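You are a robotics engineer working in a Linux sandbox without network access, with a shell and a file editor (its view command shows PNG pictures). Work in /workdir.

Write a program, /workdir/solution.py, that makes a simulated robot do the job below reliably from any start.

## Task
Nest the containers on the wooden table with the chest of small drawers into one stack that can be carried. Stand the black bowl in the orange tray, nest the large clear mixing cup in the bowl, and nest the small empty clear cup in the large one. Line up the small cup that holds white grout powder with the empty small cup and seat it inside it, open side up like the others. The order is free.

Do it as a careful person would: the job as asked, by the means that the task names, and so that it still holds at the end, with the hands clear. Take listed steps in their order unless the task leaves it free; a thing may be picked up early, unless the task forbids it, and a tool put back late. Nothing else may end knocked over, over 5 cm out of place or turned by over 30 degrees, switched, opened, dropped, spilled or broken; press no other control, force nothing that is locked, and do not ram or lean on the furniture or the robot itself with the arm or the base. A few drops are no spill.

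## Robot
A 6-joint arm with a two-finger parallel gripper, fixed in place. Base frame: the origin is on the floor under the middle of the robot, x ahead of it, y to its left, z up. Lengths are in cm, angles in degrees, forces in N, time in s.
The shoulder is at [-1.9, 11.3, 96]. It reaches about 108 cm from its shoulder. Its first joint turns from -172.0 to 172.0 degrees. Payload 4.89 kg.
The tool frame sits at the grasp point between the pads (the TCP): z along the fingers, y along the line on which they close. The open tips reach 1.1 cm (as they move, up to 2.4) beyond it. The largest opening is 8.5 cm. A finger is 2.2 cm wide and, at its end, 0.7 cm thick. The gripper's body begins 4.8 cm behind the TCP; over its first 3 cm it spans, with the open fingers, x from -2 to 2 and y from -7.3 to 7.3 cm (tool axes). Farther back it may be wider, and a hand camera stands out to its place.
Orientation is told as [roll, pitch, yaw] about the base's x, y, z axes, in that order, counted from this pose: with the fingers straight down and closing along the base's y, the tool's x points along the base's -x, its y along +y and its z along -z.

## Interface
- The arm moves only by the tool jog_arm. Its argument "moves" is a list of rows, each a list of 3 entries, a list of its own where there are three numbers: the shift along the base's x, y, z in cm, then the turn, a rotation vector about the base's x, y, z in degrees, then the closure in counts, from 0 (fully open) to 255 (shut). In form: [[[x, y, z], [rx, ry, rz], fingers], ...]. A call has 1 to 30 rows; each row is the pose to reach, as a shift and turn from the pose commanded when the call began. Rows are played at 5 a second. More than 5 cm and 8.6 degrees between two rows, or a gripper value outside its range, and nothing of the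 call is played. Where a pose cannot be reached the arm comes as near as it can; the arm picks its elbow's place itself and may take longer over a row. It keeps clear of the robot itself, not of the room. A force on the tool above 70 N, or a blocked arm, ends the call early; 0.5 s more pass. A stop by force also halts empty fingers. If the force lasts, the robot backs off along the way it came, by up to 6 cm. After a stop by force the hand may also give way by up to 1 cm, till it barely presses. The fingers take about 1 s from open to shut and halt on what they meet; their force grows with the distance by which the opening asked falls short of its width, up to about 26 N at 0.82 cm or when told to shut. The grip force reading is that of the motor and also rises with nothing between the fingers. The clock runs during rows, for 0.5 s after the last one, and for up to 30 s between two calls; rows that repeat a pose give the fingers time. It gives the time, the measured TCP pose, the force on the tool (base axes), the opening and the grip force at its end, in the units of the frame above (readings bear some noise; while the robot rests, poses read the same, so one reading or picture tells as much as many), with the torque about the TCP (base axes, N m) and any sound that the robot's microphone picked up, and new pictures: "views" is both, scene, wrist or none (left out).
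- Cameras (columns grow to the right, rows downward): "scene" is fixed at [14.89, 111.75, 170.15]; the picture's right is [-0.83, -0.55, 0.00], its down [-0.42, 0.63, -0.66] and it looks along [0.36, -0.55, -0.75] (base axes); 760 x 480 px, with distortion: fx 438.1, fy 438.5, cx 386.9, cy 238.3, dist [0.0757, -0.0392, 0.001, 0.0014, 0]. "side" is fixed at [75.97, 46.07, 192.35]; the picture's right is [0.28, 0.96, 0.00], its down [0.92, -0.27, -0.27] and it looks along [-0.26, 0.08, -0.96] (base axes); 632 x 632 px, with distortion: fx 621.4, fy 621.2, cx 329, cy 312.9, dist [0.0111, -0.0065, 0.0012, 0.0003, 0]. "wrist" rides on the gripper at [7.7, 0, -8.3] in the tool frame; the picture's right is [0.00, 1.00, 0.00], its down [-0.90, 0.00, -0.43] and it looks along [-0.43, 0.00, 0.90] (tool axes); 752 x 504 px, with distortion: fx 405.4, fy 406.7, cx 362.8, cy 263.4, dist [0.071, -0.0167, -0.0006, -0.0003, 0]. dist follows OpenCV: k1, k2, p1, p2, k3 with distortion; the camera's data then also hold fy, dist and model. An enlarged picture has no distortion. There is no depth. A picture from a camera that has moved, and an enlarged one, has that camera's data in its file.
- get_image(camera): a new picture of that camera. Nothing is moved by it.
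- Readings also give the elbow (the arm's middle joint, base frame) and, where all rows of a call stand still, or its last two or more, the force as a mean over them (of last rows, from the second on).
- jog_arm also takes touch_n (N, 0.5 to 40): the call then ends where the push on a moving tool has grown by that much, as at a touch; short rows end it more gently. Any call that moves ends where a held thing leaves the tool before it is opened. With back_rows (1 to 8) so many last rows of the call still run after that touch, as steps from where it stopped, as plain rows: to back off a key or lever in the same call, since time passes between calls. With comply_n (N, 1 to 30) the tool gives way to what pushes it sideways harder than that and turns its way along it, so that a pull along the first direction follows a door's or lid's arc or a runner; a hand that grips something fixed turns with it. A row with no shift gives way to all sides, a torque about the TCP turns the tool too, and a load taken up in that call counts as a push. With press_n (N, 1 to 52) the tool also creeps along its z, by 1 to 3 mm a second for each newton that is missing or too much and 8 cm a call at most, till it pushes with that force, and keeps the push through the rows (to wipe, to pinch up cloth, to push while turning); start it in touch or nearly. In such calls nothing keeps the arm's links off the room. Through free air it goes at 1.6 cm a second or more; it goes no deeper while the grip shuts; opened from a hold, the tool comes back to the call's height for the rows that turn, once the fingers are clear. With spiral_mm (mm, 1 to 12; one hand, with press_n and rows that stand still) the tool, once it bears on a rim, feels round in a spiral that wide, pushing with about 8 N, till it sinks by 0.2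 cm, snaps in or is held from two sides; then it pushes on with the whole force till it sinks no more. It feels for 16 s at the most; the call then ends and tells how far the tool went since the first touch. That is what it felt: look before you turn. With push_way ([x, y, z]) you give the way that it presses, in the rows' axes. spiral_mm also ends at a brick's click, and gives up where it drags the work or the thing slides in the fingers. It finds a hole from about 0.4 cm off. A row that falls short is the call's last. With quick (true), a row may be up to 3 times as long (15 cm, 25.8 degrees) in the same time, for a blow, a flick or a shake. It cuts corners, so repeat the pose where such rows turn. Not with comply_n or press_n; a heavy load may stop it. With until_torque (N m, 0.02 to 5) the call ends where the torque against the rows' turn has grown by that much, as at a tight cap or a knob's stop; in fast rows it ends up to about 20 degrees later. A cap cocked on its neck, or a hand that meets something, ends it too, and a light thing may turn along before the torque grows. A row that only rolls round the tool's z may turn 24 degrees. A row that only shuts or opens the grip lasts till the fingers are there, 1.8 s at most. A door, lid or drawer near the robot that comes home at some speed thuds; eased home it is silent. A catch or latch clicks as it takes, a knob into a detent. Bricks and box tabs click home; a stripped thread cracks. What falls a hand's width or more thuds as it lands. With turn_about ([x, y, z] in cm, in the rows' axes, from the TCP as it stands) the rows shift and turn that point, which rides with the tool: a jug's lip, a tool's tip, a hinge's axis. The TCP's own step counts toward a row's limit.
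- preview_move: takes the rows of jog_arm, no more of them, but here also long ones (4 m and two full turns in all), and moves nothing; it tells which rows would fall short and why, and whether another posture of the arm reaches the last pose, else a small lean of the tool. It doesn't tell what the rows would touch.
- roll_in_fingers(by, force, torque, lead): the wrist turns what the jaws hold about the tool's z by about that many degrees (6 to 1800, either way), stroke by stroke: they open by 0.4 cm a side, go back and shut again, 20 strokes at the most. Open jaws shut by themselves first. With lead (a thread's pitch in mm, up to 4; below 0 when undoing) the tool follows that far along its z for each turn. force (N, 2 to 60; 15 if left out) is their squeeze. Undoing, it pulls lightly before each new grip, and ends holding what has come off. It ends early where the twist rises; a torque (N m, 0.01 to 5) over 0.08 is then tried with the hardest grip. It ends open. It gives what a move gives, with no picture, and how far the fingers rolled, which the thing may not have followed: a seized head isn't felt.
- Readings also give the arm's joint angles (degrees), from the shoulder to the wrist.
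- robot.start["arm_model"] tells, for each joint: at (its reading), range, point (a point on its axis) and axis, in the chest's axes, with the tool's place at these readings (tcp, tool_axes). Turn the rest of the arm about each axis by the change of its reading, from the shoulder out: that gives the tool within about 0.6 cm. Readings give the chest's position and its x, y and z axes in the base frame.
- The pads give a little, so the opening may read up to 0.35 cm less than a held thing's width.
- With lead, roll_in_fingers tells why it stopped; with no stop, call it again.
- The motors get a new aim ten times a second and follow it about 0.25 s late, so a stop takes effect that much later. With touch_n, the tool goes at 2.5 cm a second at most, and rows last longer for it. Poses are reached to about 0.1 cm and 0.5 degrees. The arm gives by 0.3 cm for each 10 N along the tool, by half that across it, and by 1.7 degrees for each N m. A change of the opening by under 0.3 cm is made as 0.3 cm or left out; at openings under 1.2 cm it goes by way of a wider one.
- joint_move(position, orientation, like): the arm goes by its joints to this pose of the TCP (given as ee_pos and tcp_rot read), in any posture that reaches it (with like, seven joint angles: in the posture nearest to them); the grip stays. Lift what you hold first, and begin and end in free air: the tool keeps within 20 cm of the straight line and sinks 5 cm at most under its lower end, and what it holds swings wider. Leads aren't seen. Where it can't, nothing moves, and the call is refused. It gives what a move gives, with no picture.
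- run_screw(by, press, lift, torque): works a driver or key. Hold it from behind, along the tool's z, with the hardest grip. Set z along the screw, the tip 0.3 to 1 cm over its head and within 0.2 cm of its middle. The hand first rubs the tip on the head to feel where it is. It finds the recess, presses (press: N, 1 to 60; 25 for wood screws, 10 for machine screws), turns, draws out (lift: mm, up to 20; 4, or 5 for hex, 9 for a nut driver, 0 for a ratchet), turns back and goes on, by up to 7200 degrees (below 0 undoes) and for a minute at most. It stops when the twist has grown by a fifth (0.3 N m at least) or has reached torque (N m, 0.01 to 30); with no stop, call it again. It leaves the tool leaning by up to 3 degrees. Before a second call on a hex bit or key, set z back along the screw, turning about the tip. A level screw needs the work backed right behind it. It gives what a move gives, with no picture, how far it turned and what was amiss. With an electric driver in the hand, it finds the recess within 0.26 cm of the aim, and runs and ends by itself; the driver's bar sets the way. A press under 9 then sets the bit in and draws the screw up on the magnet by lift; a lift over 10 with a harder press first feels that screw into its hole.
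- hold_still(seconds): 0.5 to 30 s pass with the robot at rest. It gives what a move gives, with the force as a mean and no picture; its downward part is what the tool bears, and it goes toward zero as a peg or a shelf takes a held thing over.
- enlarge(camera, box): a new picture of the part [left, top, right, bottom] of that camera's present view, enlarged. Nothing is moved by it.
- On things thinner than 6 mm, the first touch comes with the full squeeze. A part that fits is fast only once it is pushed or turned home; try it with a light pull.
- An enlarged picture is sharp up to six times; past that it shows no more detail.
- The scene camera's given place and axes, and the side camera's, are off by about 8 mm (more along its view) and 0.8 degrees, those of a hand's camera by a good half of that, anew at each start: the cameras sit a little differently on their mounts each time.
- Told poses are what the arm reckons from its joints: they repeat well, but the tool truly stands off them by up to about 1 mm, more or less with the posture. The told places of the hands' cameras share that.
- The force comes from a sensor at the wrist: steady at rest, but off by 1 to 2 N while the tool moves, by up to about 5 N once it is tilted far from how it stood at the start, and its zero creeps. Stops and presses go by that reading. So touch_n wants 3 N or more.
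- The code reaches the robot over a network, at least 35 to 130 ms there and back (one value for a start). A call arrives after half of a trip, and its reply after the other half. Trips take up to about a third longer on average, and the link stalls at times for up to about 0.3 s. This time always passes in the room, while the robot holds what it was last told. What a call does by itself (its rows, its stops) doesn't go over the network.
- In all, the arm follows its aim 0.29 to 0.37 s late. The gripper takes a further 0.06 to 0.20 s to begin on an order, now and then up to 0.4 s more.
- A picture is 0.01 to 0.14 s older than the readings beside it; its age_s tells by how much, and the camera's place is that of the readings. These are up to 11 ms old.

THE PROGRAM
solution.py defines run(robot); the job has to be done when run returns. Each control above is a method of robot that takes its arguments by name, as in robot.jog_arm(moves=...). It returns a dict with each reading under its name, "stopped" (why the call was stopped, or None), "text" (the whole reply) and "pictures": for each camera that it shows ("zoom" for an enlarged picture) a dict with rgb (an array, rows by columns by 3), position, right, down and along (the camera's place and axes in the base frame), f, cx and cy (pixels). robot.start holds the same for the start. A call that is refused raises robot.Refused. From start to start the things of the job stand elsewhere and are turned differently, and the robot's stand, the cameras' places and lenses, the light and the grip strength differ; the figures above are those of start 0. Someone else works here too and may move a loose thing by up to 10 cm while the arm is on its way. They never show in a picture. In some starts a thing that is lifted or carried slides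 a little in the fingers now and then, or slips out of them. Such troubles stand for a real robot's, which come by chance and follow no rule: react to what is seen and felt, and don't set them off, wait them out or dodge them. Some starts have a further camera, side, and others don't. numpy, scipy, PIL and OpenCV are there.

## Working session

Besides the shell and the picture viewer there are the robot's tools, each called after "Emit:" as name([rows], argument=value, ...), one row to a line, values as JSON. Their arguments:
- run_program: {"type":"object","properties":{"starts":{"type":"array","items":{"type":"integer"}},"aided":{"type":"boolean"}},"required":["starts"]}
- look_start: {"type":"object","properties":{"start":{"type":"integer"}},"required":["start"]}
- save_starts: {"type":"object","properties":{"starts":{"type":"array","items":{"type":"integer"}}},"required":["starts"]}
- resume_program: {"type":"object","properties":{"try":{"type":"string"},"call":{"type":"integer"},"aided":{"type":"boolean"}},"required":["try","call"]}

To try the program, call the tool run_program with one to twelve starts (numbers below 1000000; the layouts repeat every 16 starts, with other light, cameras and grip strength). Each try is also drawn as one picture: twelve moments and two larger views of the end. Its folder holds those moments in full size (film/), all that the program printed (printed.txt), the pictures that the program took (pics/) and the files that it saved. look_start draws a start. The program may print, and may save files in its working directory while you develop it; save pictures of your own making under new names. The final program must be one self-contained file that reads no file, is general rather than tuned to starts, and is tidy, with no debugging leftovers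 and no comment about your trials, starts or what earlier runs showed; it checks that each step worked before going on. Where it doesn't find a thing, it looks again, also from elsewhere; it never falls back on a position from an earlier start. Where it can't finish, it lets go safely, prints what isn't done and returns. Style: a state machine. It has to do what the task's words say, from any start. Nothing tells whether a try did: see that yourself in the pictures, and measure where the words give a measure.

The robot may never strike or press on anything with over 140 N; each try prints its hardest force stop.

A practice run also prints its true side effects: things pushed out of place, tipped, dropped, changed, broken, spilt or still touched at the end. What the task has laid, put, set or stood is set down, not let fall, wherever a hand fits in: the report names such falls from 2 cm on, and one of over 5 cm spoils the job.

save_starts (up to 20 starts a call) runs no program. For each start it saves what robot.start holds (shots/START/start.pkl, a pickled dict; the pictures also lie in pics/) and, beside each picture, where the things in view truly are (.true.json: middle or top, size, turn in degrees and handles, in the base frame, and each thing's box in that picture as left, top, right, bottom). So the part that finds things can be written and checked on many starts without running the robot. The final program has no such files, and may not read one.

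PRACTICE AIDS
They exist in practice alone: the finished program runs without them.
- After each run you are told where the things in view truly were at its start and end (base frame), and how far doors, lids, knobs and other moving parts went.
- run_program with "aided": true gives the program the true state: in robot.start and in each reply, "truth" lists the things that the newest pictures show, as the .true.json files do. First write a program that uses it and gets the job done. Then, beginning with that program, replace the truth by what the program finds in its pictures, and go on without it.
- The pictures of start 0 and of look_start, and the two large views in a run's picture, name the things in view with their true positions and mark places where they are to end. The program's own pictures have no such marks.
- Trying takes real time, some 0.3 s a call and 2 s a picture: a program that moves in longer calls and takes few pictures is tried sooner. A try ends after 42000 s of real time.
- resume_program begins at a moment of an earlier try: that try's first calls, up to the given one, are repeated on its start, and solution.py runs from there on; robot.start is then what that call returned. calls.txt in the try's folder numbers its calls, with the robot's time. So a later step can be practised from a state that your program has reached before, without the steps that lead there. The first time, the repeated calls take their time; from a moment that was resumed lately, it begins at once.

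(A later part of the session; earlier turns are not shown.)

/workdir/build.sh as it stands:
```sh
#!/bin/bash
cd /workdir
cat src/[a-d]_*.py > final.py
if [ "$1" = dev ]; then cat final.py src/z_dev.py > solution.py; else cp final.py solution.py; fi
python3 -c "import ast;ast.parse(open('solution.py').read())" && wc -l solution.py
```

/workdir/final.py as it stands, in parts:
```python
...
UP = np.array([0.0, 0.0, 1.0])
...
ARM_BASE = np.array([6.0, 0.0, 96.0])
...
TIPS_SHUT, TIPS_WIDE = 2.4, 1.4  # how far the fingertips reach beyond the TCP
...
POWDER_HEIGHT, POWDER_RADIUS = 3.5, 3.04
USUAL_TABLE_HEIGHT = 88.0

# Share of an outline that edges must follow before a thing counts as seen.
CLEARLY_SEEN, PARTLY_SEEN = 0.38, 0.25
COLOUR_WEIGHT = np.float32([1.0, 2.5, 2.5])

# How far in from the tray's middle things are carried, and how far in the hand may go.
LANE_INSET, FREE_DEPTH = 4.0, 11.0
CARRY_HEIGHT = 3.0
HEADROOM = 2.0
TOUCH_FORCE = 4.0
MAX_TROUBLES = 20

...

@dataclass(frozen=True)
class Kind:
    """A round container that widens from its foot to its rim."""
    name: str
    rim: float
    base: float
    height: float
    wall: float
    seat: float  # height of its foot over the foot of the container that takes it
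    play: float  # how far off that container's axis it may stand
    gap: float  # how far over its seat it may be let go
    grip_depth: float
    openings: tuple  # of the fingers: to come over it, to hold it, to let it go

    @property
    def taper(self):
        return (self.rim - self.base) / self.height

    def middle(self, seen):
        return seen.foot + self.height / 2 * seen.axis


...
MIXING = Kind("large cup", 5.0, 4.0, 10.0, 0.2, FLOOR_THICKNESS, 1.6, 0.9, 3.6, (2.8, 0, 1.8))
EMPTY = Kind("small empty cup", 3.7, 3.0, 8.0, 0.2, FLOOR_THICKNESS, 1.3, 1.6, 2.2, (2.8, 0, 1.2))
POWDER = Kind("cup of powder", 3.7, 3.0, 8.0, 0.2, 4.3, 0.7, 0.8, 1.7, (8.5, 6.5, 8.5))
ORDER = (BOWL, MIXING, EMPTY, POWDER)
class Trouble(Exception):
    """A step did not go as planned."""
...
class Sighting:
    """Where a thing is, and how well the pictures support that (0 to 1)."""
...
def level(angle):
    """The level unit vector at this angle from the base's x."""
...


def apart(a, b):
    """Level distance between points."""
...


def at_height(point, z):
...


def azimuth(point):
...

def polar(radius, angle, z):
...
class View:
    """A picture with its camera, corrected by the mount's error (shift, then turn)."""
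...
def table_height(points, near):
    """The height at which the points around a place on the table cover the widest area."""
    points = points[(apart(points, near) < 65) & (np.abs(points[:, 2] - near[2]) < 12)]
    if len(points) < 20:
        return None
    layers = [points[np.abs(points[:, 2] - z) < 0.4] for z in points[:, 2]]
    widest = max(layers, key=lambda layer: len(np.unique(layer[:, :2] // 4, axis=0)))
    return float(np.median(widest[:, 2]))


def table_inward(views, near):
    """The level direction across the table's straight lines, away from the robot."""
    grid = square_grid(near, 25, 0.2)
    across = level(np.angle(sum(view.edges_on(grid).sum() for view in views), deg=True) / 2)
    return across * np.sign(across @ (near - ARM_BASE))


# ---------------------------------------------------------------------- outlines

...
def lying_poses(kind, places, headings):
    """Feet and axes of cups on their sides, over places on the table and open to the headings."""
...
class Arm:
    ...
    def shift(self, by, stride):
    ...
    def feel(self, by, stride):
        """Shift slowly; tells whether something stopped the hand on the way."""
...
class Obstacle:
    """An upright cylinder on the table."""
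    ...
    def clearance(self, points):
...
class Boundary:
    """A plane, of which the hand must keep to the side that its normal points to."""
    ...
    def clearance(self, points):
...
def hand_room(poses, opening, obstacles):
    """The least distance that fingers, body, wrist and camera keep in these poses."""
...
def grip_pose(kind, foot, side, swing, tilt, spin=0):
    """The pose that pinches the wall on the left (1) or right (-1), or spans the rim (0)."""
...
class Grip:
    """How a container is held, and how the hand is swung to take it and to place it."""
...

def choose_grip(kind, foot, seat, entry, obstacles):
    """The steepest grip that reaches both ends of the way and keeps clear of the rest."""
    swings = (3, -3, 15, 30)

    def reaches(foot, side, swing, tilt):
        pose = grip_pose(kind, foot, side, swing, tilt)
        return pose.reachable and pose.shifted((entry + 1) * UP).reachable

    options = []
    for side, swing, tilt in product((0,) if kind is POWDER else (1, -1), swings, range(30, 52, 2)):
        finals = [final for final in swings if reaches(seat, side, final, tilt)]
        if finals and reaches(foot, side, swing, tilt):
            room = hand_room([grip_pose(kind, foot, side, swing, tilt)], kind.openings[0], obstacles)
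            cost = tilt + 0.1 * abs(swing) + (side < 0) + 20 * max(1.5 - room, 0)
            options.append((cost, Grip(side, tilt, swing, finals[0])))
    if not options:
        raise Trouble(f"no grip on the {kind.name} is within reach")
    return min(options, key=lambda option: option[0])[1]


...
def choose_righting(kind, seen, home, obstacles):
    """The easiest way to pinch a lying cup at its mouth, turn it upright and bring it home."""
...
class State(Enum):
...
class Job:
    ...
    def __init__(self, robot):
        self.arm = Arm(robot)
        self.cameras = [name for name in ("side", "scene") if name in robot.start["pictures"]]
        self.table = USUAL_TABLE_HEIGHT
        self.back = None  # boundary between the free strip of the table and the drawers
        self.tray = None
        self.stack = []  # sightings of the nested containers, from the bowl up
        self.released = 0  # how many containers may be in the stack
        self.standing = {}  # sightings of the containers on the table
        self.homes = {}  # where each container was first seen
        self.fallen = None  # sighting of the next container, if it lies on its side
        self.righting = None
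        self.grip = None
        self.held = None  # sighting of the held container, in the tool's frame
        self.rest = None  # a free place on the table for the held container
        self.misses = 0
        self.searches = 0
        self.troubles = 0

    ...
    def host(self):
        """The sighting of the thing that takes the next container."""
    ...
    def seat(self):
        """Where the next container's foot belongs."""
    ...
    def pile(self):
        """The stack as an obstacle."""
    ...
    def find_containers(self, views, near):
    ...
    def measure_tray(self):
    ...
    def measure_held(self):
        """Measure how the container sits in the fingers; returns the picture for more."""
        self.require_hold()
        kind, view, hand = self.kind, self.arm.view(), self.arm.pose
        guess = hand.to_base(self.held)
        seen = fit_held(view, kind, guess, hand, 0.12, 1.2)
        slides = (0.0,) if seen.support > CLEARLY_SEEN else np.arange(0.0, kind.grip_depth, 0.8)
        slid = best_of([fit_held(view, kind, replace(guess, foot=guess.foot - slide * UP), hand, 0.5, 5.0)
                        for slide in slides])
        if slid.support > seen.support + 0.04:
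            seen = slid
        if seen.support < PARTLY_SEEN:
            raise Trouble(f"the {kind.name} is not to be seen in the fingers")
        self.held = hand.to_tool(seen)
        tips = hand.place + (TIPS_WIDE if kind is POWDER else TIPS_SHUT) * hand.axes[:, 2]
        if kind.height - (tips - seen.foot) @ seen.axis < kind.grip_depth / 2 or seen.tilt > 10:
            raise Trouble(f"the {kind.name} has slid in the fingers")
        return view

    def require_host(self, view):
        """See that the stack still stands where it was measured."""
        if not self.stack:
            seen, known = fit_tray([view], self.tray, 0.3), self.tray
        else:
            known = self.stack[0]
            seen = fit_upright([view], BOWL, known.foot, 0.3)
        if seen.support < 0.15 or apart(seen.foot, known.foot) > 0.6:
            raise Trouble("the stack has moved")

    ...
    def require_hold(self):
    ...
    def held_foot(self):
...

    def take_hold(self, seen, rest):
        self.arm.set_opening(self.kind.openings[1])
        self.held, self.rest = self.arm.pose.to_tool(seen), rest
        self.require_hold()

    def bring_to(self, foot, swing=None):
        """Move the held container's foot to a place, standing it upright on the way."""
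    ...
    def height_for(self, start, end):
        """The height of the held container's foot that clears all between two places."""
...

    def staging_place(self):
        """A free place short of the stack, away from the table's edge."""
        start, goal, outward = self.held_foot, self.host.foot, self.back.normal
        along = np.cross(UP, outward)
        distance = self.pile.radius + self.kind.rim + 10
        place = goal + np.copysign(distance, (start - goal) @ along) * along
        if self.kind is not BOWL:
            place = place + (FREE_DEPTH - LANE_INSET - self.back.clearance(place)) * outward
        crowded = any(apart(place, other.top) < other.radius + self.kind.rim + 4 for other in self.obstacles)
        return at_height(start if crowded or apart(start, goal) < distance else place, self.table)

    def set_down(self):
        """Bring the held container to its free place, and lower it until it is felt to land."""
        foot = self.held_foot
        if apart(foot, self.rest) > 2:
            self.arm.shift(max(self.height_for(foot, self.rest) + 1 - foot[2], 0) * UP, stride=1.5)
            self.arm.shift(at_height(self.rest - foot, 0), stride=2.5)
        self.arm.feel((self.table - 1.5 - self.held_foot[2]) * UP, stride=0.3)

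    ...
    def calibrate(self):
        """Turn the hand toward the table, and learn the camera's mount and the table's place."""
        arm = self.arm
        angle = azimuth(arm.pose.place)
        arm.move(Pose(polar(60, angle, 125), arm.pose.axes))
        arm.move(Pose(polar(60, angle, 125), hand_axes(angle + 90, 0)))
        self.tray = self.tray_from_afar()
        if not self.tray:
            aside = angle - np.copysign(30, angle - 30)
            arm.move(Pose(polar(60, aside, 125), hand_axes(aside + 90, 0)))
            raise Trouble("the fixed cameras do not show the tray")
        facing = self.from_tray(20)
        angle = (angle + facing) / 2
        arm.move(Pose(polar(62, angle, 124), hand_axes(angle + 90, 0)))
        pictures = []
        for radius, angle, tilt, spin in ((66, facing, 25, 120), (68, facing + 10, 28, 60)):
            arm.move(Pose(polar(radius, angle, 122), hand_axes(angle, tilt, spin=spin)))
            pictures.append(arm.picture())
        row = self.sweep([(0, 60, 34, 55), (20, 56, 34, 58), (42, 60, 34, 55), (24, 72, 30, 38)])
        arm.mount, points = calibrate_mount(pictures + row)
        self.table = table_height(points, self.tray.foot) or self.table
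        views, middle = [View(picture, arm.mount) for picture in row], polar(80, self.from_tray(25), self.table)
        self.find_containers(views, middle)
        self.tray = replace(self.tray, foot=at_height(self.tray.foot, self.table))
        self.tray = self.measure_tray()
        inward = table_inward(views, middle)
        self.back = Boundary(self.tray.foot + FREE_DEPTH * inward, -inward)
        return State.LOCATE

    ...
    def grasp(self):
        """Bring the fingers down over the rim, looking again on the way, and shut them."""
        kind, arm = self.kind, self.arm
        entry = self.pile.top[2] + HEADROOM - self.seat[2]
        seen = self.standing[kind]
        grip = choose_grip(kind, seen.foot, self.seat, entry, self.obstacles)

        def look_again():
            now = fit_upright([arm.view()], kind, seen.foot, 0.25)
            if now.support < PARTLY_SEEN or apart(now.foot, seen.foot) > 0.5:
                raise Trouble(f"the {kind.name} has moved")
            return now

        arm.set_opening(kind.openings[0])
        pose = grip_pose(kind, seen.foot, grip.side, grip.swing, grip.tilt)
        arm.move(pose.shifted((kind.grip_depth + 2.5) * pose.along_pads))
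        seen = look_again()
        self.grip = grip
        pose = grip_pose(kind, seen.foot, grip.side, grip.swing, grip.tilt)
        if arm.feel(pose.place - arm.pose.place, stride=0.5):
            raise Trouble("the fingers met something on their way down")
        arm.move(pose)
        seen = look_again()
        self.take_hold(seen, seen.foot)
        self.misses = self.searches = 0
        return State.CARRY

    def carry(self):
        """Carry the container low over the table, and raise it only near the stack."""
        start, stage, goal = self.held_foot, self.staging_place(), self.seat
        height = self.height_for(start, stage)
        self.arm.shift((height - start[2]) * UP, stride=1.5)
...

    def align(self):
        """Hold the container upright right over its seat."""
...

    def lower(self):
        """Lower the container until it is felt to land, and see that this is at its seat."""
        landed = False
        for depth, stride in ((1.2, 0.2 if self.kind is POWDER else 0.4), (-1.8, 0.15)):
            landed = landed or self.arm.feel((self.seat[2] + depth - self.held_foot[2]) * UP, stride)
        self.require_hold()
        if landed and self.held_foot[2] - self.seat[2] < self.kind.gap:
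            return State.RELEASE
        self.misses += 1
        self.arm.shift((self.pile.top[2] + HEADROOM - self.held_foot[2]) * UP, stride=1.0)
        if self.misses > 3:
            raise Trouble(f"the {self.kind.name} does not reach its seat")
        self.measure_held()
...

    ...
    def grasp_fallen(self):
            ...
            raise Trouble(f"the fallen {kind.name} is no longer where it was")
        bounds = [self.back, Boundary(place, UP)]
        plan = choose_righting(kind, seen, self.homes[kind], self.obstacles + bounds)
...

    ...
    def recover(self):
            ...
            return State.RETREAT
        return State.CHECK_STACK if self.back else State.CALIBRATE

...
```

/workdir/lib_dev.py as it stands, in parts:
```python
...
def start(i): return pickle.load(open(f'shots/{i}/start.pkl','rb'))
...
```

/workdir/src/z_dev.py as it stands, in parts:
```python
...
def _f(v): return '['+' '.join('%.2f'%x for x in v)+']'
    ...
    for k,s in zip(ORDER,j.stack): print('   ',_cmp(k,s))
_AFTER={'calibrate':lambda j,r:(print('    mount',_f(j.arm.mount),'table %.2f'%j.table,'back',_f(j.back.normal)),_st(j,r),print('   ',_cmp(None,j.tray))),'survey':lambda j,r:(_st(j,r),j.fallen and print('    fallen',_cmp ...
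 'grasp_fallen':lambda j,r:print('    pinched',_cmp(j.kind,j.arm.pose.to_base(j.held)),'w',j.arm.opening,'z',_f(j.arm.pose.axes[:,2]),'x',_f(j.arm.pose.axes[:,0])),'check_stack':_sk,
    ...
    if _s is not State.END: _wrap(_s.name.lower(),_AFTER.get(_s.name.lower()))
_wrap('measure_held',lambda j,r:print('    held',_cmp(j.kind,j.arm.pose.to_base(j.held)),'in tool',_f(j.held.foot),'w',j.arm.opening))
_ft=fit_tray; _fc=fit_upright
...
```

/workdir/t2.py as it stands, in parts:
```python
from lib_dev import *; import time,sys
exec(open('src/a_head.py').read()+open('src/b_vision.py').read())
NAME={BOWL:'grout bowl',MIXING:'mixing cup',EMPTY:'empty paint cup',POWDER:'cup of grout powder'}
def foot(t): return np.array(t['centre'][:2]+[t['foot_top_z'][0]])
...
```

```bash
cd /workdir && cat > ed.py <<'E'
def sub(path, old, new):
    s=open(path).read()
    assert s.count(old)==1, (path, old[:70], s.count(old))
    open(path,'w').write(s.replace(old,new))
def between(path, a, b, new):
    s=open(path).read(); i=s.index(a); j=s.index(b,i)
    open(path,'w').write(s[:i]+new+s[j:])
A,B,C,D,Z=['/workdir/src/'+n+'.py' for n in ('a_head','b_vision','c_arm','d_job','z_dev')]
E
python3 - <<'E'
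from ed import *
sub(A,'''# How far in from the tray's middle things are carried, and how far in the hand may go.
LANE_INSET, FREE_DEPTH = 4.0, 11.0
''','''LANE = 11.0  # things are carried this far from the drawers' handles, well in from the table's edge
''')
sub(A,'USUAL_TABLE_HEIGHT = 88.0\n','USUAL_TABLE_HEIGHT = 88.0\nHANDLE_DEPTH = 3.5\n')
sub(A,'HEADROOM = 2.0\n','HEADROOM = 2.0\nFINGER_ROOM = 0.7  # how far a fingertip fits below the rim of the small cup in the large one\n')
sub(A,'1.3, 1.6, 2.2, (2.8, 0, 1.2))','1.3, 1.7, 2.0, (2.8, 0, 1.1))')
sub(A,'0.7, 0.8, 1.7, (8.5, 6.5, 8.5))','0.7, 0.8, 2.0, (8.5, 6.5, 8.5))')
between(B,'def table_inward(','# ---------------------------------------------------------------------- outlines','''def chest_front(points, near):
    """A point and the normal of the upright plane that most points behind a place lie in."""
    points = points[(apart(points, near) < 55) & (np.abs(points[:, 2] - near[2] - 20) < 18)]
    depths, planes = np.arange(5, 45, 0.25), []
    for inward in level(azimuth(near) + np.arange(-60.0, 60)):
        counts = (np.abs((points - near) @ inward - depths[:, None]) < 0.5).sum(1)
        planes.append((counts.max(), near + depths[counts.argmax()] * inward, -inward))
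    count, point, normal = max(planes, key=lambda plane: plane[0])
    if count < 25:
        raise Trouble("the chest of drawers is not to be seen")
    return point, normal


''')
sub(B,'''    points = points[(apart(points, near) < 65) & (np.abs(points[:, 2] - near[2]) < 12)]
    if len(points) < 20:
        return None
''','''    points = points[(apart(points, near) < 65) & (np.abs(points[:, 2] - near[2]) < 12)]
    if len(points) < 20:
        raise Trouble("the table is not to be seen")
''')
between(C,'def choose_grip(','@dataclass(frozen=True)\nclass Righting','''def choose_grip(kind, foot, stops, highest, obstacles):
    """The steepest grip that reaches the stops on its way and keeps clear of the rest."""
    swings = (3, -3, 15, 30)

    def reaches(foot, side, swing, tilt):
        return all(grip_pose(kind, at_height(foot, z), side, swing, tilt).reachable for z in (foot[2], highest))

    options = []
    for side, swing, tilt in product((0,) if kind is POWDER else (1, -1), swings, range(30, 52, 2)):
        finals = [final for final in swings if all(reaches(stop, side, final, tilt) for stop in stops)]
        if finals and reaches(foot, side, swing, tilt):
            room = hand_room([grip_pose(kind, foot, side, swing, tilt)], kind.openings[0], obstacles)
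            cost = tilt + 0.1 * abs(swing) + 6 * (side < 0) + 20 * max(1.5 - room, 0)
            options.append((cost, Grip(side, tilt, swing, finals[0])))
    if not options:
        raise Trouble(f"no grip on the {kind.name} is within reach")
    return min(options, key=lambda option: option[0])[1]


''')
sub(D,'self.back = None  # boundary between the free strip of the table and the drawers','self.drawers = None  # boundary in front of their handles')
sub(D,'''        tips = hand.place + (TIPS_WIDE if kind is POWDER else TIPS_SHUT) * hand.axes[:, 2]
        if kind.height - (tips - seen.foot) @ seen.axis < kind.grip_depth / 2 or seen.tilt > 10:
''','''        if self.held_depth < kind.grip_depth / 2 or seen.tilt > 10:
''')
sub(D,'''    def take_hold(self''','''    @property
    def held_depth(self):
        """How far the fingertips reach below the held container's rim."""
        tips = np.array([0, 0, TIPS_WIDE if self.kind is POWDER else TIPS_SHUT])
        return self.kind.height - (tips - self.held.foot) @ self.held.axis

    def take_hold(self''')
sub(D,'seen.support < 0.15 or apart(seen.foot, known.foot) > 0.6','seen.support < BARELY_SEEN or apart(seen.foot, known.foot) > 0.8')
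sub(A,'CLEARLY_SEEN, PARTLY_SEEN = 0.38, 0.25','CLEARLY_SEEN, PARTLY_SEEN, BARELY_SEEN = 0.38, 0.25, 0.12')
between(D,'    def staging_place(','    def set_down(','''    def staging_place(self, start):
        """A free place in the lane, short of the stack; or the start, if that is near enough."""
        goal, outward = self.host.foot, self.drawers.normal
        along = np.cross(UP, outward)
        distance = self.pile.radius + self.kind.rim + 10
        place = goal + np.copysign(distance, (start - goal) @ along) * along
        place = place + (LANE - self.drawers.clearance(place)) * outward
        crowded = any(apart(place, other.top) < other.radius + self.kind.rim + 4 for other in self.obstacles)
        return at_height(start if crowded or apart(start, goal) < distance else place, self.table)

''')
between(D,'        self.table = table_height(points','        return State.LOCATE','''        self.table = table_height(points, self.tray.foot)
        self.tray = replace(self.tray, foot=at_height(self.tray.foot, self.table))
        front, outward = chest_front(points, self.tray.foot)
        self.find_containers([View(picture, arm.mount) for picture in row], polar(80, facing, self.table))
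        self.tray = self.measure_tray()
        self.drawers = Boundary(front + HANDLE_DEPTH * outward, outward)
''')
sub(D,'''        entry = self.pile.top[2] + HEADROOM - self.seat[2]
        seen = self.standing[kind]
        grip = choose_grip(kind, seen.foot, self.seat, entry, self.obstacles)
''','''        seen = self.standing[kind]
        grip = choose_grip(kind, seen.foot, (self.staging_place(seen.foot), self.seat),
                           self.pile.top[2] + HEADROOM + 1, self.obstacles + [self.drawers])
''')
between(D,'        start, stage, goal = self.held_foot','    def align(','''        start, stage = self.held_foot, self.staging_place(self.held_foot)
        low, high = self.height_for(start, stage), self.height_for(stage, self.seat)
        self.arm.shift((low - start[2]) * UP, stride=1.5)
        self.measure_held()
        self.bring_to(at_height(stage, low), self.grip.final_swing)
        self.rest = stage
        self.measure_held()
        self.bring_to(at_height(stage, high))
        self.measure_held()
        return State.ALIGN

''')
between(D,'    def lower(self)','        self.misses += 1','''    def lower(self):
        """Lower the container to its seat, and see that nothing else has stopped it."""
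        kind, landed = self.kind, False
        # The finger would wedge between the two clear cups, so there it stops just short.
        lowest = min(self.held_depth - FINGER_ROOM, kind.gap - 0.2) if kind is EMPTY else -1.8
        for height, stride in ((max(lowest, 0) + 1.2, 0.2 if kind is POWDER else 0.4), (lowest, 0.15)):
            landed = landed or self.arm.feel((self.seat[2] + height - self.held_foot[2]) * UP, stride)
        self.require_hold()
        if (landed or kind is EMPTY) and self.held_foot[2] - self.seat[2] < kind.gap:
            return State.RELEASE
''')
sub(D,'''raise Trouble(f"the {self.kind.name} does not reach its seat")''','''raise Trouble(f"the {kind.name} does not reach its seat")''')
sub(D,'bounds = [self.back, Boundary(place, UP)]','bounds = [self.drawers, Boundary(place, UP)]')
sub(D,'State.CHECK_STACK if self.back else','State.CHECK_STACK if self.drawers else')
sub(Z,"'back',_f(j.back.normal))","'drawers',_f(j.drawers.normal),'%.1f'%j.drawers.clearance(j.tray.foot))")
sub(Z,"'w',j.arm.opening))","'w',j.arm.opening,'depth %.2f'%j.held_depth))")
E
./build.sh dev && cat > t12.py <<'E'
from dev import *
import final
from multiprocessing import Pool
n=level(45.)
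def one(a):
    kind,nn,al=a
    place=at_height(nn*n+al*level(135.),88.); tray=at_height(88*n+34*level(135.),88.)
    home=at_height(85*n-8*level(135.),88.)
    obs=[Obstacle(at_height(tray,96 if kind is MIXING else 98.8),10.3),Obstacle(at_height(87*n-28*level(135.),96.),3.7),Boundary(at_height(105.8*n,88),-n),Boundary(place,UP)]
    out=''
    for h in range(0,360,15):
        f,ax=lying_poses(kind,place[None],np.array([float(h)]))
        try:
            t=time.time(); r=choose_righting(kind,Sighting(f[0],ax[0],1,h),home,obs)
            room=hand_room([r.hover,r.mouth,r.pinch],2.8,obs)
            out+=('F' if r.upright.axes[2,0]<0 else 'S') if room>1 else 'm'
        except Trouble: out+='.'
    return '%-16s n=%d along=%d r=%.0f %s'%(kind.name,nn,al,apart(place,ARM_BASE),out)
if __name__=='__main__':
    print(' '*36+'0     90    180   270')
    with Pool(4) as p: print('\n'.join(p.map(one,[(k,nn,al) for k in (MIXING,EMPTY) for nn in (76,86,94) for al in (2,14)])))
E
time OMP_NUM_THREADS=1 python3 t12.py
```

```text
1279 solution.py
                                    0     90    180   270
large cup        n=76 along=2 r=72 S.....FFSSSSSSSSFFFFFFFS
large cup        n=76 along=14 r=74 SS......FSSSSSSSFFFFFFFF
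large cup        n=86 along=2 r=82 .......SSSSSSSSSFFFFFFFS
large cup        n=86 along=14 r=84 S..........SSSSSFFFFFFFS
large cup        n=94 along=2 r=90 ........SSSSSSSFFFFFFFF.
large cup        n=94 along=14 r=92 ............mSSSSFFFFFF.
small empty cup  n=76 along=2 r=72 S.....FSSSSSSSSSFFFFFFFS
small empty cup  n=76 along=14 r=74 SS.....FFSSSSSSSFFFFFFFF
small empty cup  n=86 along=2 r=82 .......SSSSSSSSSFFFFFFFS
small empty cup  n=86 along=14 r=84 S..........SSSSSSSFFFFFS
small empty cup  n=94 along=2 r=90 ........SSSSSSSSFFFFFFF.
small empty cup  n=94 along=14 r=92 ............mSSSSSFFFFF.
real	0m43.816s
user	1m25.257s
sys	0m0.131s
```

```bash
cd /workdir && ls && wc -l src/*.py && cat src/a_head.py
```

```text
build.sh
cal.py
dev.py
ed.py
ev.sh
exp_base.py
exp_slip.py
exp_slip2.py
exp_slip3.py
final.py
lib_dev.py
meas.py
pics
runs
shots
solution.py
src
src_old
src_v2
start0
t1.py
t10.py
t11.py
t12.py
t2.py
t3.py
t4.py
t5.py
t6.py
t7.py
t8.py
t9.py
  143 src/a_head.py
  348 src/b_vision.py
  238 src/c_arm.py
  456 src/d_job.py
   94 src/z_dev.py
 1279 total
"""Nest tray, bowl, mixing cup, empty cup and powder cup into one stack.

The hand camera is calibrated from a short sweep over the table. Each container is
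then found by its outline, taken, measured in the hand, lowered until it is felt to
land, and checked in new pictures. A container that has been moved or has slipped is
looked for again, and a cup that has fallen over is stood up first.
Lengths are in cm and angles in degrees.
"""
from copy import copy
from dataclasses import dataclass, replace
from enum import Enum, auto
from itertools import combinations, product

import cv2
import numpy as np
from scipy.ndimage import maximum_filter
from scipy.optimize import least_squares
from scipy.signal import fftconvolve
from scipy.spatial.transform import Rotation

UP = np.array([0.0, 0.0, 1.0])

# The arm and its hand.
ARM_BASE = np.array([6.0, 0.0, 96.0])
WRIST_TO_TCP, WRIST_ASIDE, WRIST_STEP = 24.2, 13.4, 10.0
MAX_STRETCH, MAX_LAST_JOINT = 80.3, 172.0
CAMERA_IN_TOOL = np.array([7.7, 0.0, -8.3])
CAMERA_AIM = np.array([-0.43, 0.0, 0.903])
FULL_OPENING = 8.5
TIPS_SHUT, TIPS_WIDE = 2.4, 1.4  # how far the fingertips reach beyond the TCP
MAX_ROWS = 28

# The containers.
TRAY_SIZE = np.array([16.0, 13.0])
TRAY_HEIGHT = 2.5
FLOOR_THICKNESS = 0.4
POWDER_HEIGHT, POWDER_RADIUS = 3.5, 3.04
USUAL_TABLE_HEIGHT = 88.0
HANDLE_DEPTH = 3.5

# Share of an outline that edges must follow before a thing counts as seen.
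CLEARLY_SEEN, PARTLY_SEEN, BARELY_SEEN = 0.38, 0.25, 0.12
COLOUR_WEIGHT = np.float32([1.0, 2.5, 2.5])

LANE = 11.0  # things are carried this far from the drawers' handles, well in from the table's edge
CARRY_HEIGHT = 3.0
HEADROOM = 2.0
FINGER_ROOM = 0.7  # how far a fingertip fits below the rim of the small cup in the large one
TOUCH_FORCE = 4.0
MAX_TROUBLES = 20

# Rows of places to search from: radius, tilt of the hand, and angles from the tray.
SURVEYS = ((66, 42, (-6, 6, 18, 30, 42)), (60, 52, (-20, -6, 8, 22, 36, 50)), (57, 58, (-12, 6, 24, 42, 58)))


@dataclass(frozen=True)
class Kind:
    """A round container that widens from its foot to its rim."""
    name: str
    rim: float
    base: float
    height: float
    wall: float
    seat: float  # height of its foot over the foot of the container that takes it
    play: float  # how far off that container's axis it may stand
    gap: float  # how far over its seat it may be let go
    grip_depth: float
    openings: tuple  # of the fingers: to come over it, to hold it, to let it go

    @property
    def taper(self):
        return (self.rim - self.base) / self.height

    def middle(self, seen):
        return seen.foot + self.height / 2 * seen.axis


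BOWL = Kind("black bowl", 7.47, 5.25, 7.6, 0.2, FLOOR_THICKNESS, 2.5, 0.9, 3.2, (2.8, 0, 2.0))
MIXING = Kind("large cup", 5.0, 4.0, 10.0, 0.2, FLOOR_THICKNESS, 1.6, 0.9, 3.6, (2.8, 0, 1.8))
EMPTY = Kind("small empty cup", 3.7, 3.0, 8.0, 0.2, FLOOR_THICKNESS, 1.3, 1.7, 2.0, (2.8, 0, 1.1))
POWDER = Kind("cup of powder", 3.7, 3.0, 8.0, 0.2, 4.3, 0.7, 0.8, 2.0, (8.5, 6.5, 8.5))
ORDER = (BOWL, MIXING, EMPTY, POWDER)


class Trouble(Exception):
    """A step did not go as planned."""


@dataclass(frozen=True)
class Sighting:
    """Where a thing is, and how well the pictures support that (0 to 1)."""
    foot: np.ndarray
    axis: np.ndarray
    support: float
    yaw: float = 0.0

    @property
    def tilt(self):
        return np.degrees(np.arccos(min(self.axis[2], 1.0)))


def unit(vectors):
    return vectors / np.linalg.norm(vectors, axis=-1, keepdims=True)


def level(angle):
    """The level unit vector at this angle from the base's x."""
    angle = np.radians(angle)
    return np.stack([np.cos(angle), np.sin(angle), np.zeros_like(angle)], axis=-1)


def apart(a, b):
    """Level distance between points."""
    return np.linalg.norm((a - b)[..., :2], axis=-1)


def at_height(point, z):
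    return np.array([point[0], point[1], z])


def azimuth(point):
    return np.degrees(np.arctan2(point[1] - ARM_BASE[1], point[0] - ARM_BASE[0]))


def polar(radius, angle, z):
    return at_height(ARM_BASE + radius * level(angle), z)


def tipping(axis):
    """The least turn that takes the upward direction to this axis."""
    hinge = np.cross(UP, axis)
    return Rotation.from_rotvec(hinge / np.sinc(np.arccos(min(axis[2], 1.0)) / np.pi))


def square_grid(middle, reach, cell):
    steps = np.arange(-reach, reach, cell)
    return middle + np.stack([*np.meshgrid(steps, steps), np.zeros((len(steps),) * 2)], axis=-1)


def best_of(sightings):
    return max(sightings, key=lambda seen: seen.support, default=None)
```

```bash
cd /workdir && cat src/b_vision.py
```

```text
# ---------------------------------------------------------------------- pictures

def edge_field(lab):
    """Edge directions as doubled-angle complex numbers, of length 1 at clear edges."""
    smooth = cv2.GaussianBlur(lab, (0, 0), 1.0)
    dx, dy = (cv2.Sobel(smooth, cv2.CV_32F, *order, scale=0.125) for order in ((1, 0), (0, 1)))
    energy = (dx * dx + dy * dy).sum(-1)
    return ((dx + 1j * dy) ** 2).sum(-1) / (energy + np.sqrt(energy) + 1e-6)


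class View:
    """A picture with its camera, corrected by the mount's error (shift, then turn)."""

    def __init__(self, picture, mount=np.zeros(6)):
        self.rgb = np.ascontiguousarray(picture["rgb"])
        self.focal = np.array([picture["f"], picture.get("fy", picture["f"])])
        self.centre = np.array([picture["cx"], picture["cy"]])
        self.dist = np.array(picture.get("dist", np.zeros(5)), float)
        self.origin, self.axes = mounted(picture, mount)
        lab = cv2.cvtColor(self.rgb.astype(np.float32) / 255, cv2.COLOR_RGB2Lab)
        self.lab = lab * COLOUR_WEIGHT
        field = edge_field(self.lab)
        self.edges = np.dstack([field.real, field.imag, np.ones(field.shape)]).astype(np.float32)

    def softened(self, pixels):
        """The same view with its edges spread out, for a coarse search."""
        view = copy(self)
        view.edges = cv2.GaussianBlur(self.edges, (0, 0), pixels)
        return view

    def project(self, points):
        local = (points - self.origin) @ self.axes
        depth = np.maximum(local[..., 2], 1e-3)
        x, y = (np.clip(local[..., i] / depth, -1.4, 1.4) for i in (0, 1))
        k1, k2, p1, p2, k3 = self.dist
        r2 = x * x + y * y
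        gain = 1 + r2 * (k1 + r2 * (k2 + r2 * k3))
        u = x * gain + 2 * p1 * x * y + p2 * (r2 + 2 * x * x)
        v = y * gain + 2 * p2 * x * y + p1 * (r2 + 2 * y * y)
        return np.stack([u, v], axis=-1) * self.focal + self.centre

    def rays(self, pixels):
        """Directions through pixels, in the camera's own axes."""
        plain = (np.reshape(pixels, (-1, 1, 2)) - self.centre) / self.focal
        plain = cv2.undistortPoints(plain, np.eye(3), self.dist).reshape(-1, 2)
        return np.column_stack([plain, np.ones(len(plain))])

    def on_plane(self, pixels, z):
        rays = self.rays(pixels) @ self.axes.T
        return self.origin + rays * (z - self.origin[2]) / np.minimum(rays[:, 2:], -1e-3)

    @staticmethod
    def sample(image, pixels, outside=0.0):
        return cv2.remap(image, pixels.astype(np.float32), None, cv2.INTER_LINEAR,
                         borderValue=(outside,) * 3)

    def shows(self, points, margin=25):
        pixels, size = self.project(points), np.array(self.rgb.shape[1::-1])
        return np.all((pixels > margin) & (pixels < size - margin), axis=-1)

    def lightness(self, points):
        return np.median(self.sample(self.lab, self.project(points))[..., 0])

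    def edges_on(self, grid):
        """The edge field of the picture as laid onto a level grid of points."""
        with np.errstate(invalid="ignore"):
            return np.nan_to_num(edge_field(self.sample(self.lab, self.project(grid), np.nan)))

    def support(self, points, tangents):
        """How well edges follow each candidate outline (candidates by points by 3)."""
        pixels = self.project(points)
        du, dv = np.moveaxis(unit(self.project(points + 0.01 * tangents) - pixels + 1e-9), -1, 0)
        cos, sin, inside = np.moveaxis(self.sample(self.edges, pixels), -1, 0)
        agreement = -(cos * (du * du - dv * dv) + sin * 2 * du * dv)
        return agreement.mean(-1) / np.maximum(inside.mean(-1), 0.6)


def mounted(picture, mount):
    """The camera's true place and axes, given the error of its mount."""
    axes = Rotation.from_matrix(np.column_stack([picture[k] for k in ("right", "down", "along")]))
    return (picture["position"] + axes.apply(mount[:3]),
            (axes * Rotation.from_rotvec(mount[3:], degrees=True)).as_matrix())


def calibrate_mount(pictures):
    """The hand camera's mount error and points of the room, from matched features."""
    sift = cv2.SIFT_create(nfeatures=2500, contrastThreshold=0.01)
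    features = []
    for picture in pictures:
        view = View(picture)
        keys, codes = sift.detectAndCompute(cv2.cvtColor(view.rgb, cv2.COLOR_RGB2GRAY), None)
        features.append((view.rays(np.array([key.pt for key in keys]) - 0.25), codes))
    pairs = []
    for i, j in combinations(range(len(pictures)), 2):
        matches = cv2.BFMatcher().knnMatch(features[i][1], features[j][1], k=2)
        good = [best for best, second in matches if best.distance < 0.72 * second.distance]
        a = features[i][0][[match.queryIdx for match in good]]
        b = features[j][0][[match.trainIdx for match in good]]
        moved = np.linalg.norm(a - b, axis=1) > 0.01  # the fingers ride with the camera
        pairs.append((i, j, a[moved], b[moved]))

    def intersect(mount):
        cameras = [mounted(picture, mount) for picture in pictures]
        misses, points = [], []
        for i, j, a, b in pairs:
            (origin, axes_a), (other, axes_b) = cameras[i], cameras[j]
            a, b, baseline = a @ axes_a.T, b @ axes_b.T, other - origin
            across_a, across_b = np.cross(baseline, a), np.cross(baseline, b)
            spread = np.hstack([across_a @ axes_b[:, :2], across_b @ axes_a[:, :2]])
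            misses.append((across_a * b).sum(1) / np.linalg.norm(spread, axis=1))
            normal = np.cross(a, b)
            reach = (across_b * normal).sum(1) / (normal * normal).sum(1)
            points.append(origin + a * reach[:, None])
        return np.concatenate(misses) * pictures[0]["f"], np.vstack(points)

    mount = np.zeros(6)
    for scale in (3.0, 1.0, 0.5):
        mount = least_squares(lambda m: np.r_[intersect(m)[0], m], mount,
                              loss="cauchy", f_scale=scale).x
    misses, points = intersect(mount)
    return mount, points[np.abs(misses) < 0.7]


def table_height(points, near):
    """The height at which the points around a place on the table cover the widest area."""
    points = points[(apart(points, near) < 65) & (np.abs(points[:, 2] - near[2]) < 12)]
    if len(points) < 20:
        raise Trouble("the table is not to be seen")
    layers = [points[np.abs(points[:, 2] - z) < 0.4] for z in points[:, 2]]
    widest = max(layers, key=lambda layer: len(np.unique(layer[:, :2] // 4, axis=0)))
    return float(np.median(widest[:, 2]))


def chest_front(points, near):
    """A point and the normal of the upright plane that most points behind a place lie in."""
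    points = points[(apart(points, near) < 55) & (np.abs(points[:, 2] - near[2] - 20) < 18)]
    depths, planes = np.arange(5, 45, 0.25), []
    for inward in level(azimuth(near) + np.arange(-60.0, 60)):
        counts = (np.abs((points - near) @ inward - depths[:, None]) < 0.5).sum(1)
        planes.append((counts.max(), near + depths[counts.argmax()] * inward, -inward))
    count, point, normal = max(planes, key=lambda plane: plane[0])
    if count < 25:
        raise Trouble("the chest of drawers is not to be seen")
    return point, normal


# ---------------------------------------------------------------------- outlines

def ring(centres, axes, radius, count):
    first = unit(np.cross([0.0, 1.0, 0.0], axes))[:, None]
    second = np.cross(axes[:, None], first)
    angles = np.linspace(0, 2 * np.pi, count, endpoint=False)[:, None]
    cos, sin = np.cos(angles), np.sin(angles)
    return centres[:, None] + radius * (cos * first + sin * second), cos * second - sin * first


def container_outline(kind, feet, axes, nested):
    """Points and tangents of the circles that show of a container, for many poses."""
    circles = [(kind.height, kind.rim, 72), (kind.height, kind.rim - kind.wall, 36)]
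    if kind is POWDER:
        circles.append((POWDER_HEIGHT, POWDER_RADIUS, 48))
    elif not nested:
        circles.append((FLOOR_THICKNESS, kind.base - (0.13 if kind is BOWL else 0.28), 24))
        if kind is not BOWL:
            circles.append((0.0, kind.base, 24))
    parts = [ring(feet + height * axes, axes, radius, count) for height, radius, count in circles]
    return [np.concatenate(part, axis=1) for part in zip(*parts)]


def lying_poses(kind, places, headings):
    """Feet and axes of cups on their sides, over places on the table and open to the headings."""
    slope = np.arctan(kind.taper)
    run = np.cos(slope) * level(headings)
    return places + np.cos(slope) * kind.base * UP - kind.height / 2 * run, run + np.sin(slope) * UP


def lying_outline(kind, feet, axes, view, count):
    """Points and tangents of a lying cup's rim, of its foot, and of its two flanks in a view."""
    parts = [ring(feet + kind.height * axes, axes, kind.rim - kind.wall / 4, 3 * count),
             ring(feet, axes, kind.base, 2 * count)]
    along = ((view.origin - feet) * axes).sum(1, keepdims=True)
    across = view.origin - feet - along * axes
    cos = np.clip((kind.base + kind.taper * along) / np.linalg.norm(across, axis=1, keepdims=True), -1, 1)
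    heights = kind.height * np.linspace(0.05, 0.95, count)[:, None]
    for sin in (-np.sqrt(1 - cos ** 2), np.sqrt(1 - cos ** 2)):
        outward = cos * unit(across) + sin * np.cross(axes, unit(across))
        flank = (axes + kind.taper * outward)[:, None]
        parts.append(((feet + kind.base * outward)[:, None] + heights * flank, flank + 0 * heights))
    return [np.concatenate(part, axis=1) for part in zip(*parts)]


def tray_outline(feet, yaws):
    steps = np.linspace(-0.45, 0.45, 24)[:, None]
    length, width = level(yaws)[:, None], level(yaws + 90)[:, None]
    top = feet[:, None] + TRAY_HEIGHT * UP
    points, tangents = [], []
    for along, across, (span, gap) in ((length, width, TRAY_SIZE), (width, length, TRAY_SIZE[::-1])):
        for side in (-0.5, 0.5):
            points.append(top + steps * span * along + side * gap * across)
            tangents.append(along + 0 * steps)
    return np.concatenate(points, axis=1), np.concatenate(tangents, axis=1)


def best_fit(views, outline, spread, rounds=9, count=300):
    """The offsets, of about the given spread, whose outline the edges support best."""
    random = np.random.default_rng(0)
    spread = np.array(spread, float)
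    mean, shape = np.zeros(len(spread)), np.eye(len(spread))
    for _ in range(rounds):
        trials = random.multivariate_normal(mean, shape, count)
        trials[0] = mean
        support = np.mean([view.support(*outline(trials * spread, view)) for view in views], axis=0)
        elite = trials[np.argsort(0.004 * (trials ** 2).sum(1) - support)[:count // 10]]
        mean, shape = elite.mean(0), 0.9 * np.cov(elite.T) + 0.1 * shape
    return mean * spread, float(support[0])


def fit_upright(views, kind, foot, shift, rise=0.0, nested=False):
    """Refine the place of an upright container, known to about this shift and rise."""
    def outline(offsets, _):
        return container_outline(kind, foot + offsets, np.tile(UP, (len(offsets), 1)), nested)

    offsets, support = best_fit(views, outline, [shift, shift, rise])
    return Sighting(foot + offsets, UP, support)


def fit_held(view, kind, guess, hand, slide, swing):
    """Refine the pose of a held container, which can slide along the pads and swing in them."""
    closing = hand.axes[:, 1]
    rim = guess.foot + kind.height * guess.axis
    pivot = rim + closing * ((hand.place - rim) @ closing)

    def poses(offsets):
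        turns = Rotation.from_rotvec(offsets[:, 3:] @ np.eye(3)[:2], degrees=True)
        feet = pivot + offsets[:, :3] @ hand.axes.T + turns.apply(guess.foot - pivot)
        return feet, turns.apply(guess.axis)

    def outline(offsets, _):
        return container_outline(kind, *poses(offsets), nested=False)

    offsets, support = best_fit([view], outline, [slide, 0.08 + slide / 5, slide, swing, swing], rounds=14)
    feet, axes = poses(offsets[None])
    return Sighting(feet[0], axes[0], support)


def fit_lying(views, kind, place, heading):
    """Refine the pose of a cup that lies over a place on the table."""
    def poses(offsets):
        return lying_poses(kind, place + offsets[:, :2] @ np.eye(3)[:2], heading + offsets[:, 2])

    def outline(offsets, view):
        return lying_outline(kind, *poses(offsets), view, 20)

    offsets, support = best_fit(views, outline, [0.5, 0.5, 7])
    feet, axes = poses(offsets[None])
    return Sighting(feet[0], axes[0], support, heading + offsets[2])


def fit_tray(views, guess, shift):
    def outline(offsets, _):
        return tray_outline(guess.foot + offsets[:, :2] @ np.eye(3)[:2], guess.yaw + offsets[:, 2])

    offsets, support = best_fit(views, outline, [shift, shift, 5 * shift])
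    return Sighting(guess.foot + [*offsets[:2], 0], UP, support, guess.yaw + offsets[2])


def rim_candidates(views, kind, foot, reach, count, cell=0.12):
    """Feet of upright containers whose rims get the most votes around a place."""
    grid = square_grid(foot, reach + kind.rim, cell)
    field = sum(view.edges_on(grid + kind.height * UP) for view in views)
    half = int(kind.rim / cell) + 4
    spokes = cell * (np.arange(-half, half + 1) + 1j * np.arange(-half, half + 1)[:, None])
    band = np.exp(-0.5 * ((np.abs(spokes) - kind.rim + kind.wall / 4) / 0.1) ** 2)
    votes = fftconvolve(field, band * np.exp(-2j * np.angle(spokes)), "same").real
    peaks = (votes == maximum_filter(votes, int(2 / cell))) & (apart(grid, foot) < reach)
    return grid[peaks][np.argsort(-votes[peaks])[:count]]


def orange_patches(view, z):
    """Sightings of orange patches of the tray's size, taken to stand at height z."""
    red, green, blue = np.moveaxis(cv2.GaussianBlur(view.rgb, (0, 0), 1).astype(float), -1, 0)
    mask = (red > 40) & (red > 1.7 * green) & (red > 1.9 * blue) & (green - blue < 0.5 * (red - green))
    contours, _ = cv2.findContours(mask.astype(np.uint8), cv2.RETR_EXTERNAL, cv2.CHAIN_APPROX_NONE)
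    patches = []
    for contour in contours:
        if cv2.contourArea(contour) < 150:
            continue
        border = view.on_plane(contour, z + TRAY_HEIGHT)[:, :2].astype(np.float32)
        middle, size, yaw = cv2.minAreaRect(border)
        miss = np.abs(np.sort(size)[::-1] / TRAY_SIZE - 1).max()
        fill = cv2.contourArea(border) / max(size[0] * size[1], 1)
        foot = np.array([*middle, z])
        if miss < 0.4 and fill > 0.6 and apart(foot, ARM_BASE) < 125:
            patches.append(Sighting(foot, UP, fill - miss, yaw + 90 * (size[0] < size[1])))
    return patches


def looks_like(views, kind, seen):
    """Only the bowl is dark inside, and only the cup of powder shows a light disc."""
    middle = (seen.foot + POWDER_HEIGHT * UP)[None]
    inner, outer = (np.mean([view.lightness(ring(middle, UP[None], radius, 36)[0]) for view in views])
                    for radius in (POWDER_RADIUS - 0.5, POWDER_RADIUS + 0.5))
    dark, filled = inner < 25, inner > outer + 10
    return dark == (kind is BOWL) and (kind is MIXING or filled == (kind is POWDER))


def find_standing(views, kind, near, reach):
    """The best sighting of a container that stands on the table around a place."""
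    found = []
    for foot in rim_candidates(views, kind, near, reach, 4 + len(views) * 2):
        seeing = [view for view in views if view.shows(foot + kind.height * UP)]
        if seeing:
            seen = fit_upright(seeing, kind, foot, 0.25)
            if seen.support > CLEARLY_SEEN and looks_like(seeing, kind, seen):
                found.append(seen)
    return best_of(found)


def find_lying(views, kind, near, reach, obstacles):
    """The best sighting of a cup that lies on its side on the table around a place."""
    grid, headings = square_grid(near, reach, 1.0), np.arange(0.0, 360, 15)
    free = np.all([apart(grid, other.top) > other.radius for other in obstacles], axis=0)
    free &= sum(view.shows(grid + kind.base * UP).astype(int) for view in views) > 1
    if not free.any():
        return None
    votes = np.zeros(headings.shape + free.shape)
    for view in views:
        soft = view.softened(160 / np.linalg.norm(view.origin - near))
        for layer, heading in zip(votes, headings):
            poses = lying_poses(kind, grid[free], np.full(free.sum(), heading))
            layer[free] += np.maximum(soft.support(*lying_outline(kind, *poses, view, 6)), 0)
    peaks = np.argwhere((votes == maximum_filter(votes, 3, mode="wrap")) & free)
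    found = []
    for layer, row, column in peaks[np.argsort(-votes[tuple(peaks.T)])[:16]]:
        seeing = [view for view in views if view.shows(grid[row, column] + kind.base * UP)]
        found.append(fit_lying(seeing, kind, grid[row, column], headings[layer]))
    return best_of([seen for seen in found if seen.support > CLEARLY_SEEN])


def find_nested(views, kind, seat, reach):
    """The best sighting of a container whose foot is near this seat in the stack."""
    seen = best_of([fit_upright(views, kind, foot, 0.2, 0.25, nested=True)
                    for foot in rim_candidates(views, kind, seat, reach, 3)])
    if seen and seen.support > 0.5 and abs(seen.foot[2] - seat[2]) < 0.6:
        return seen
    return None
```

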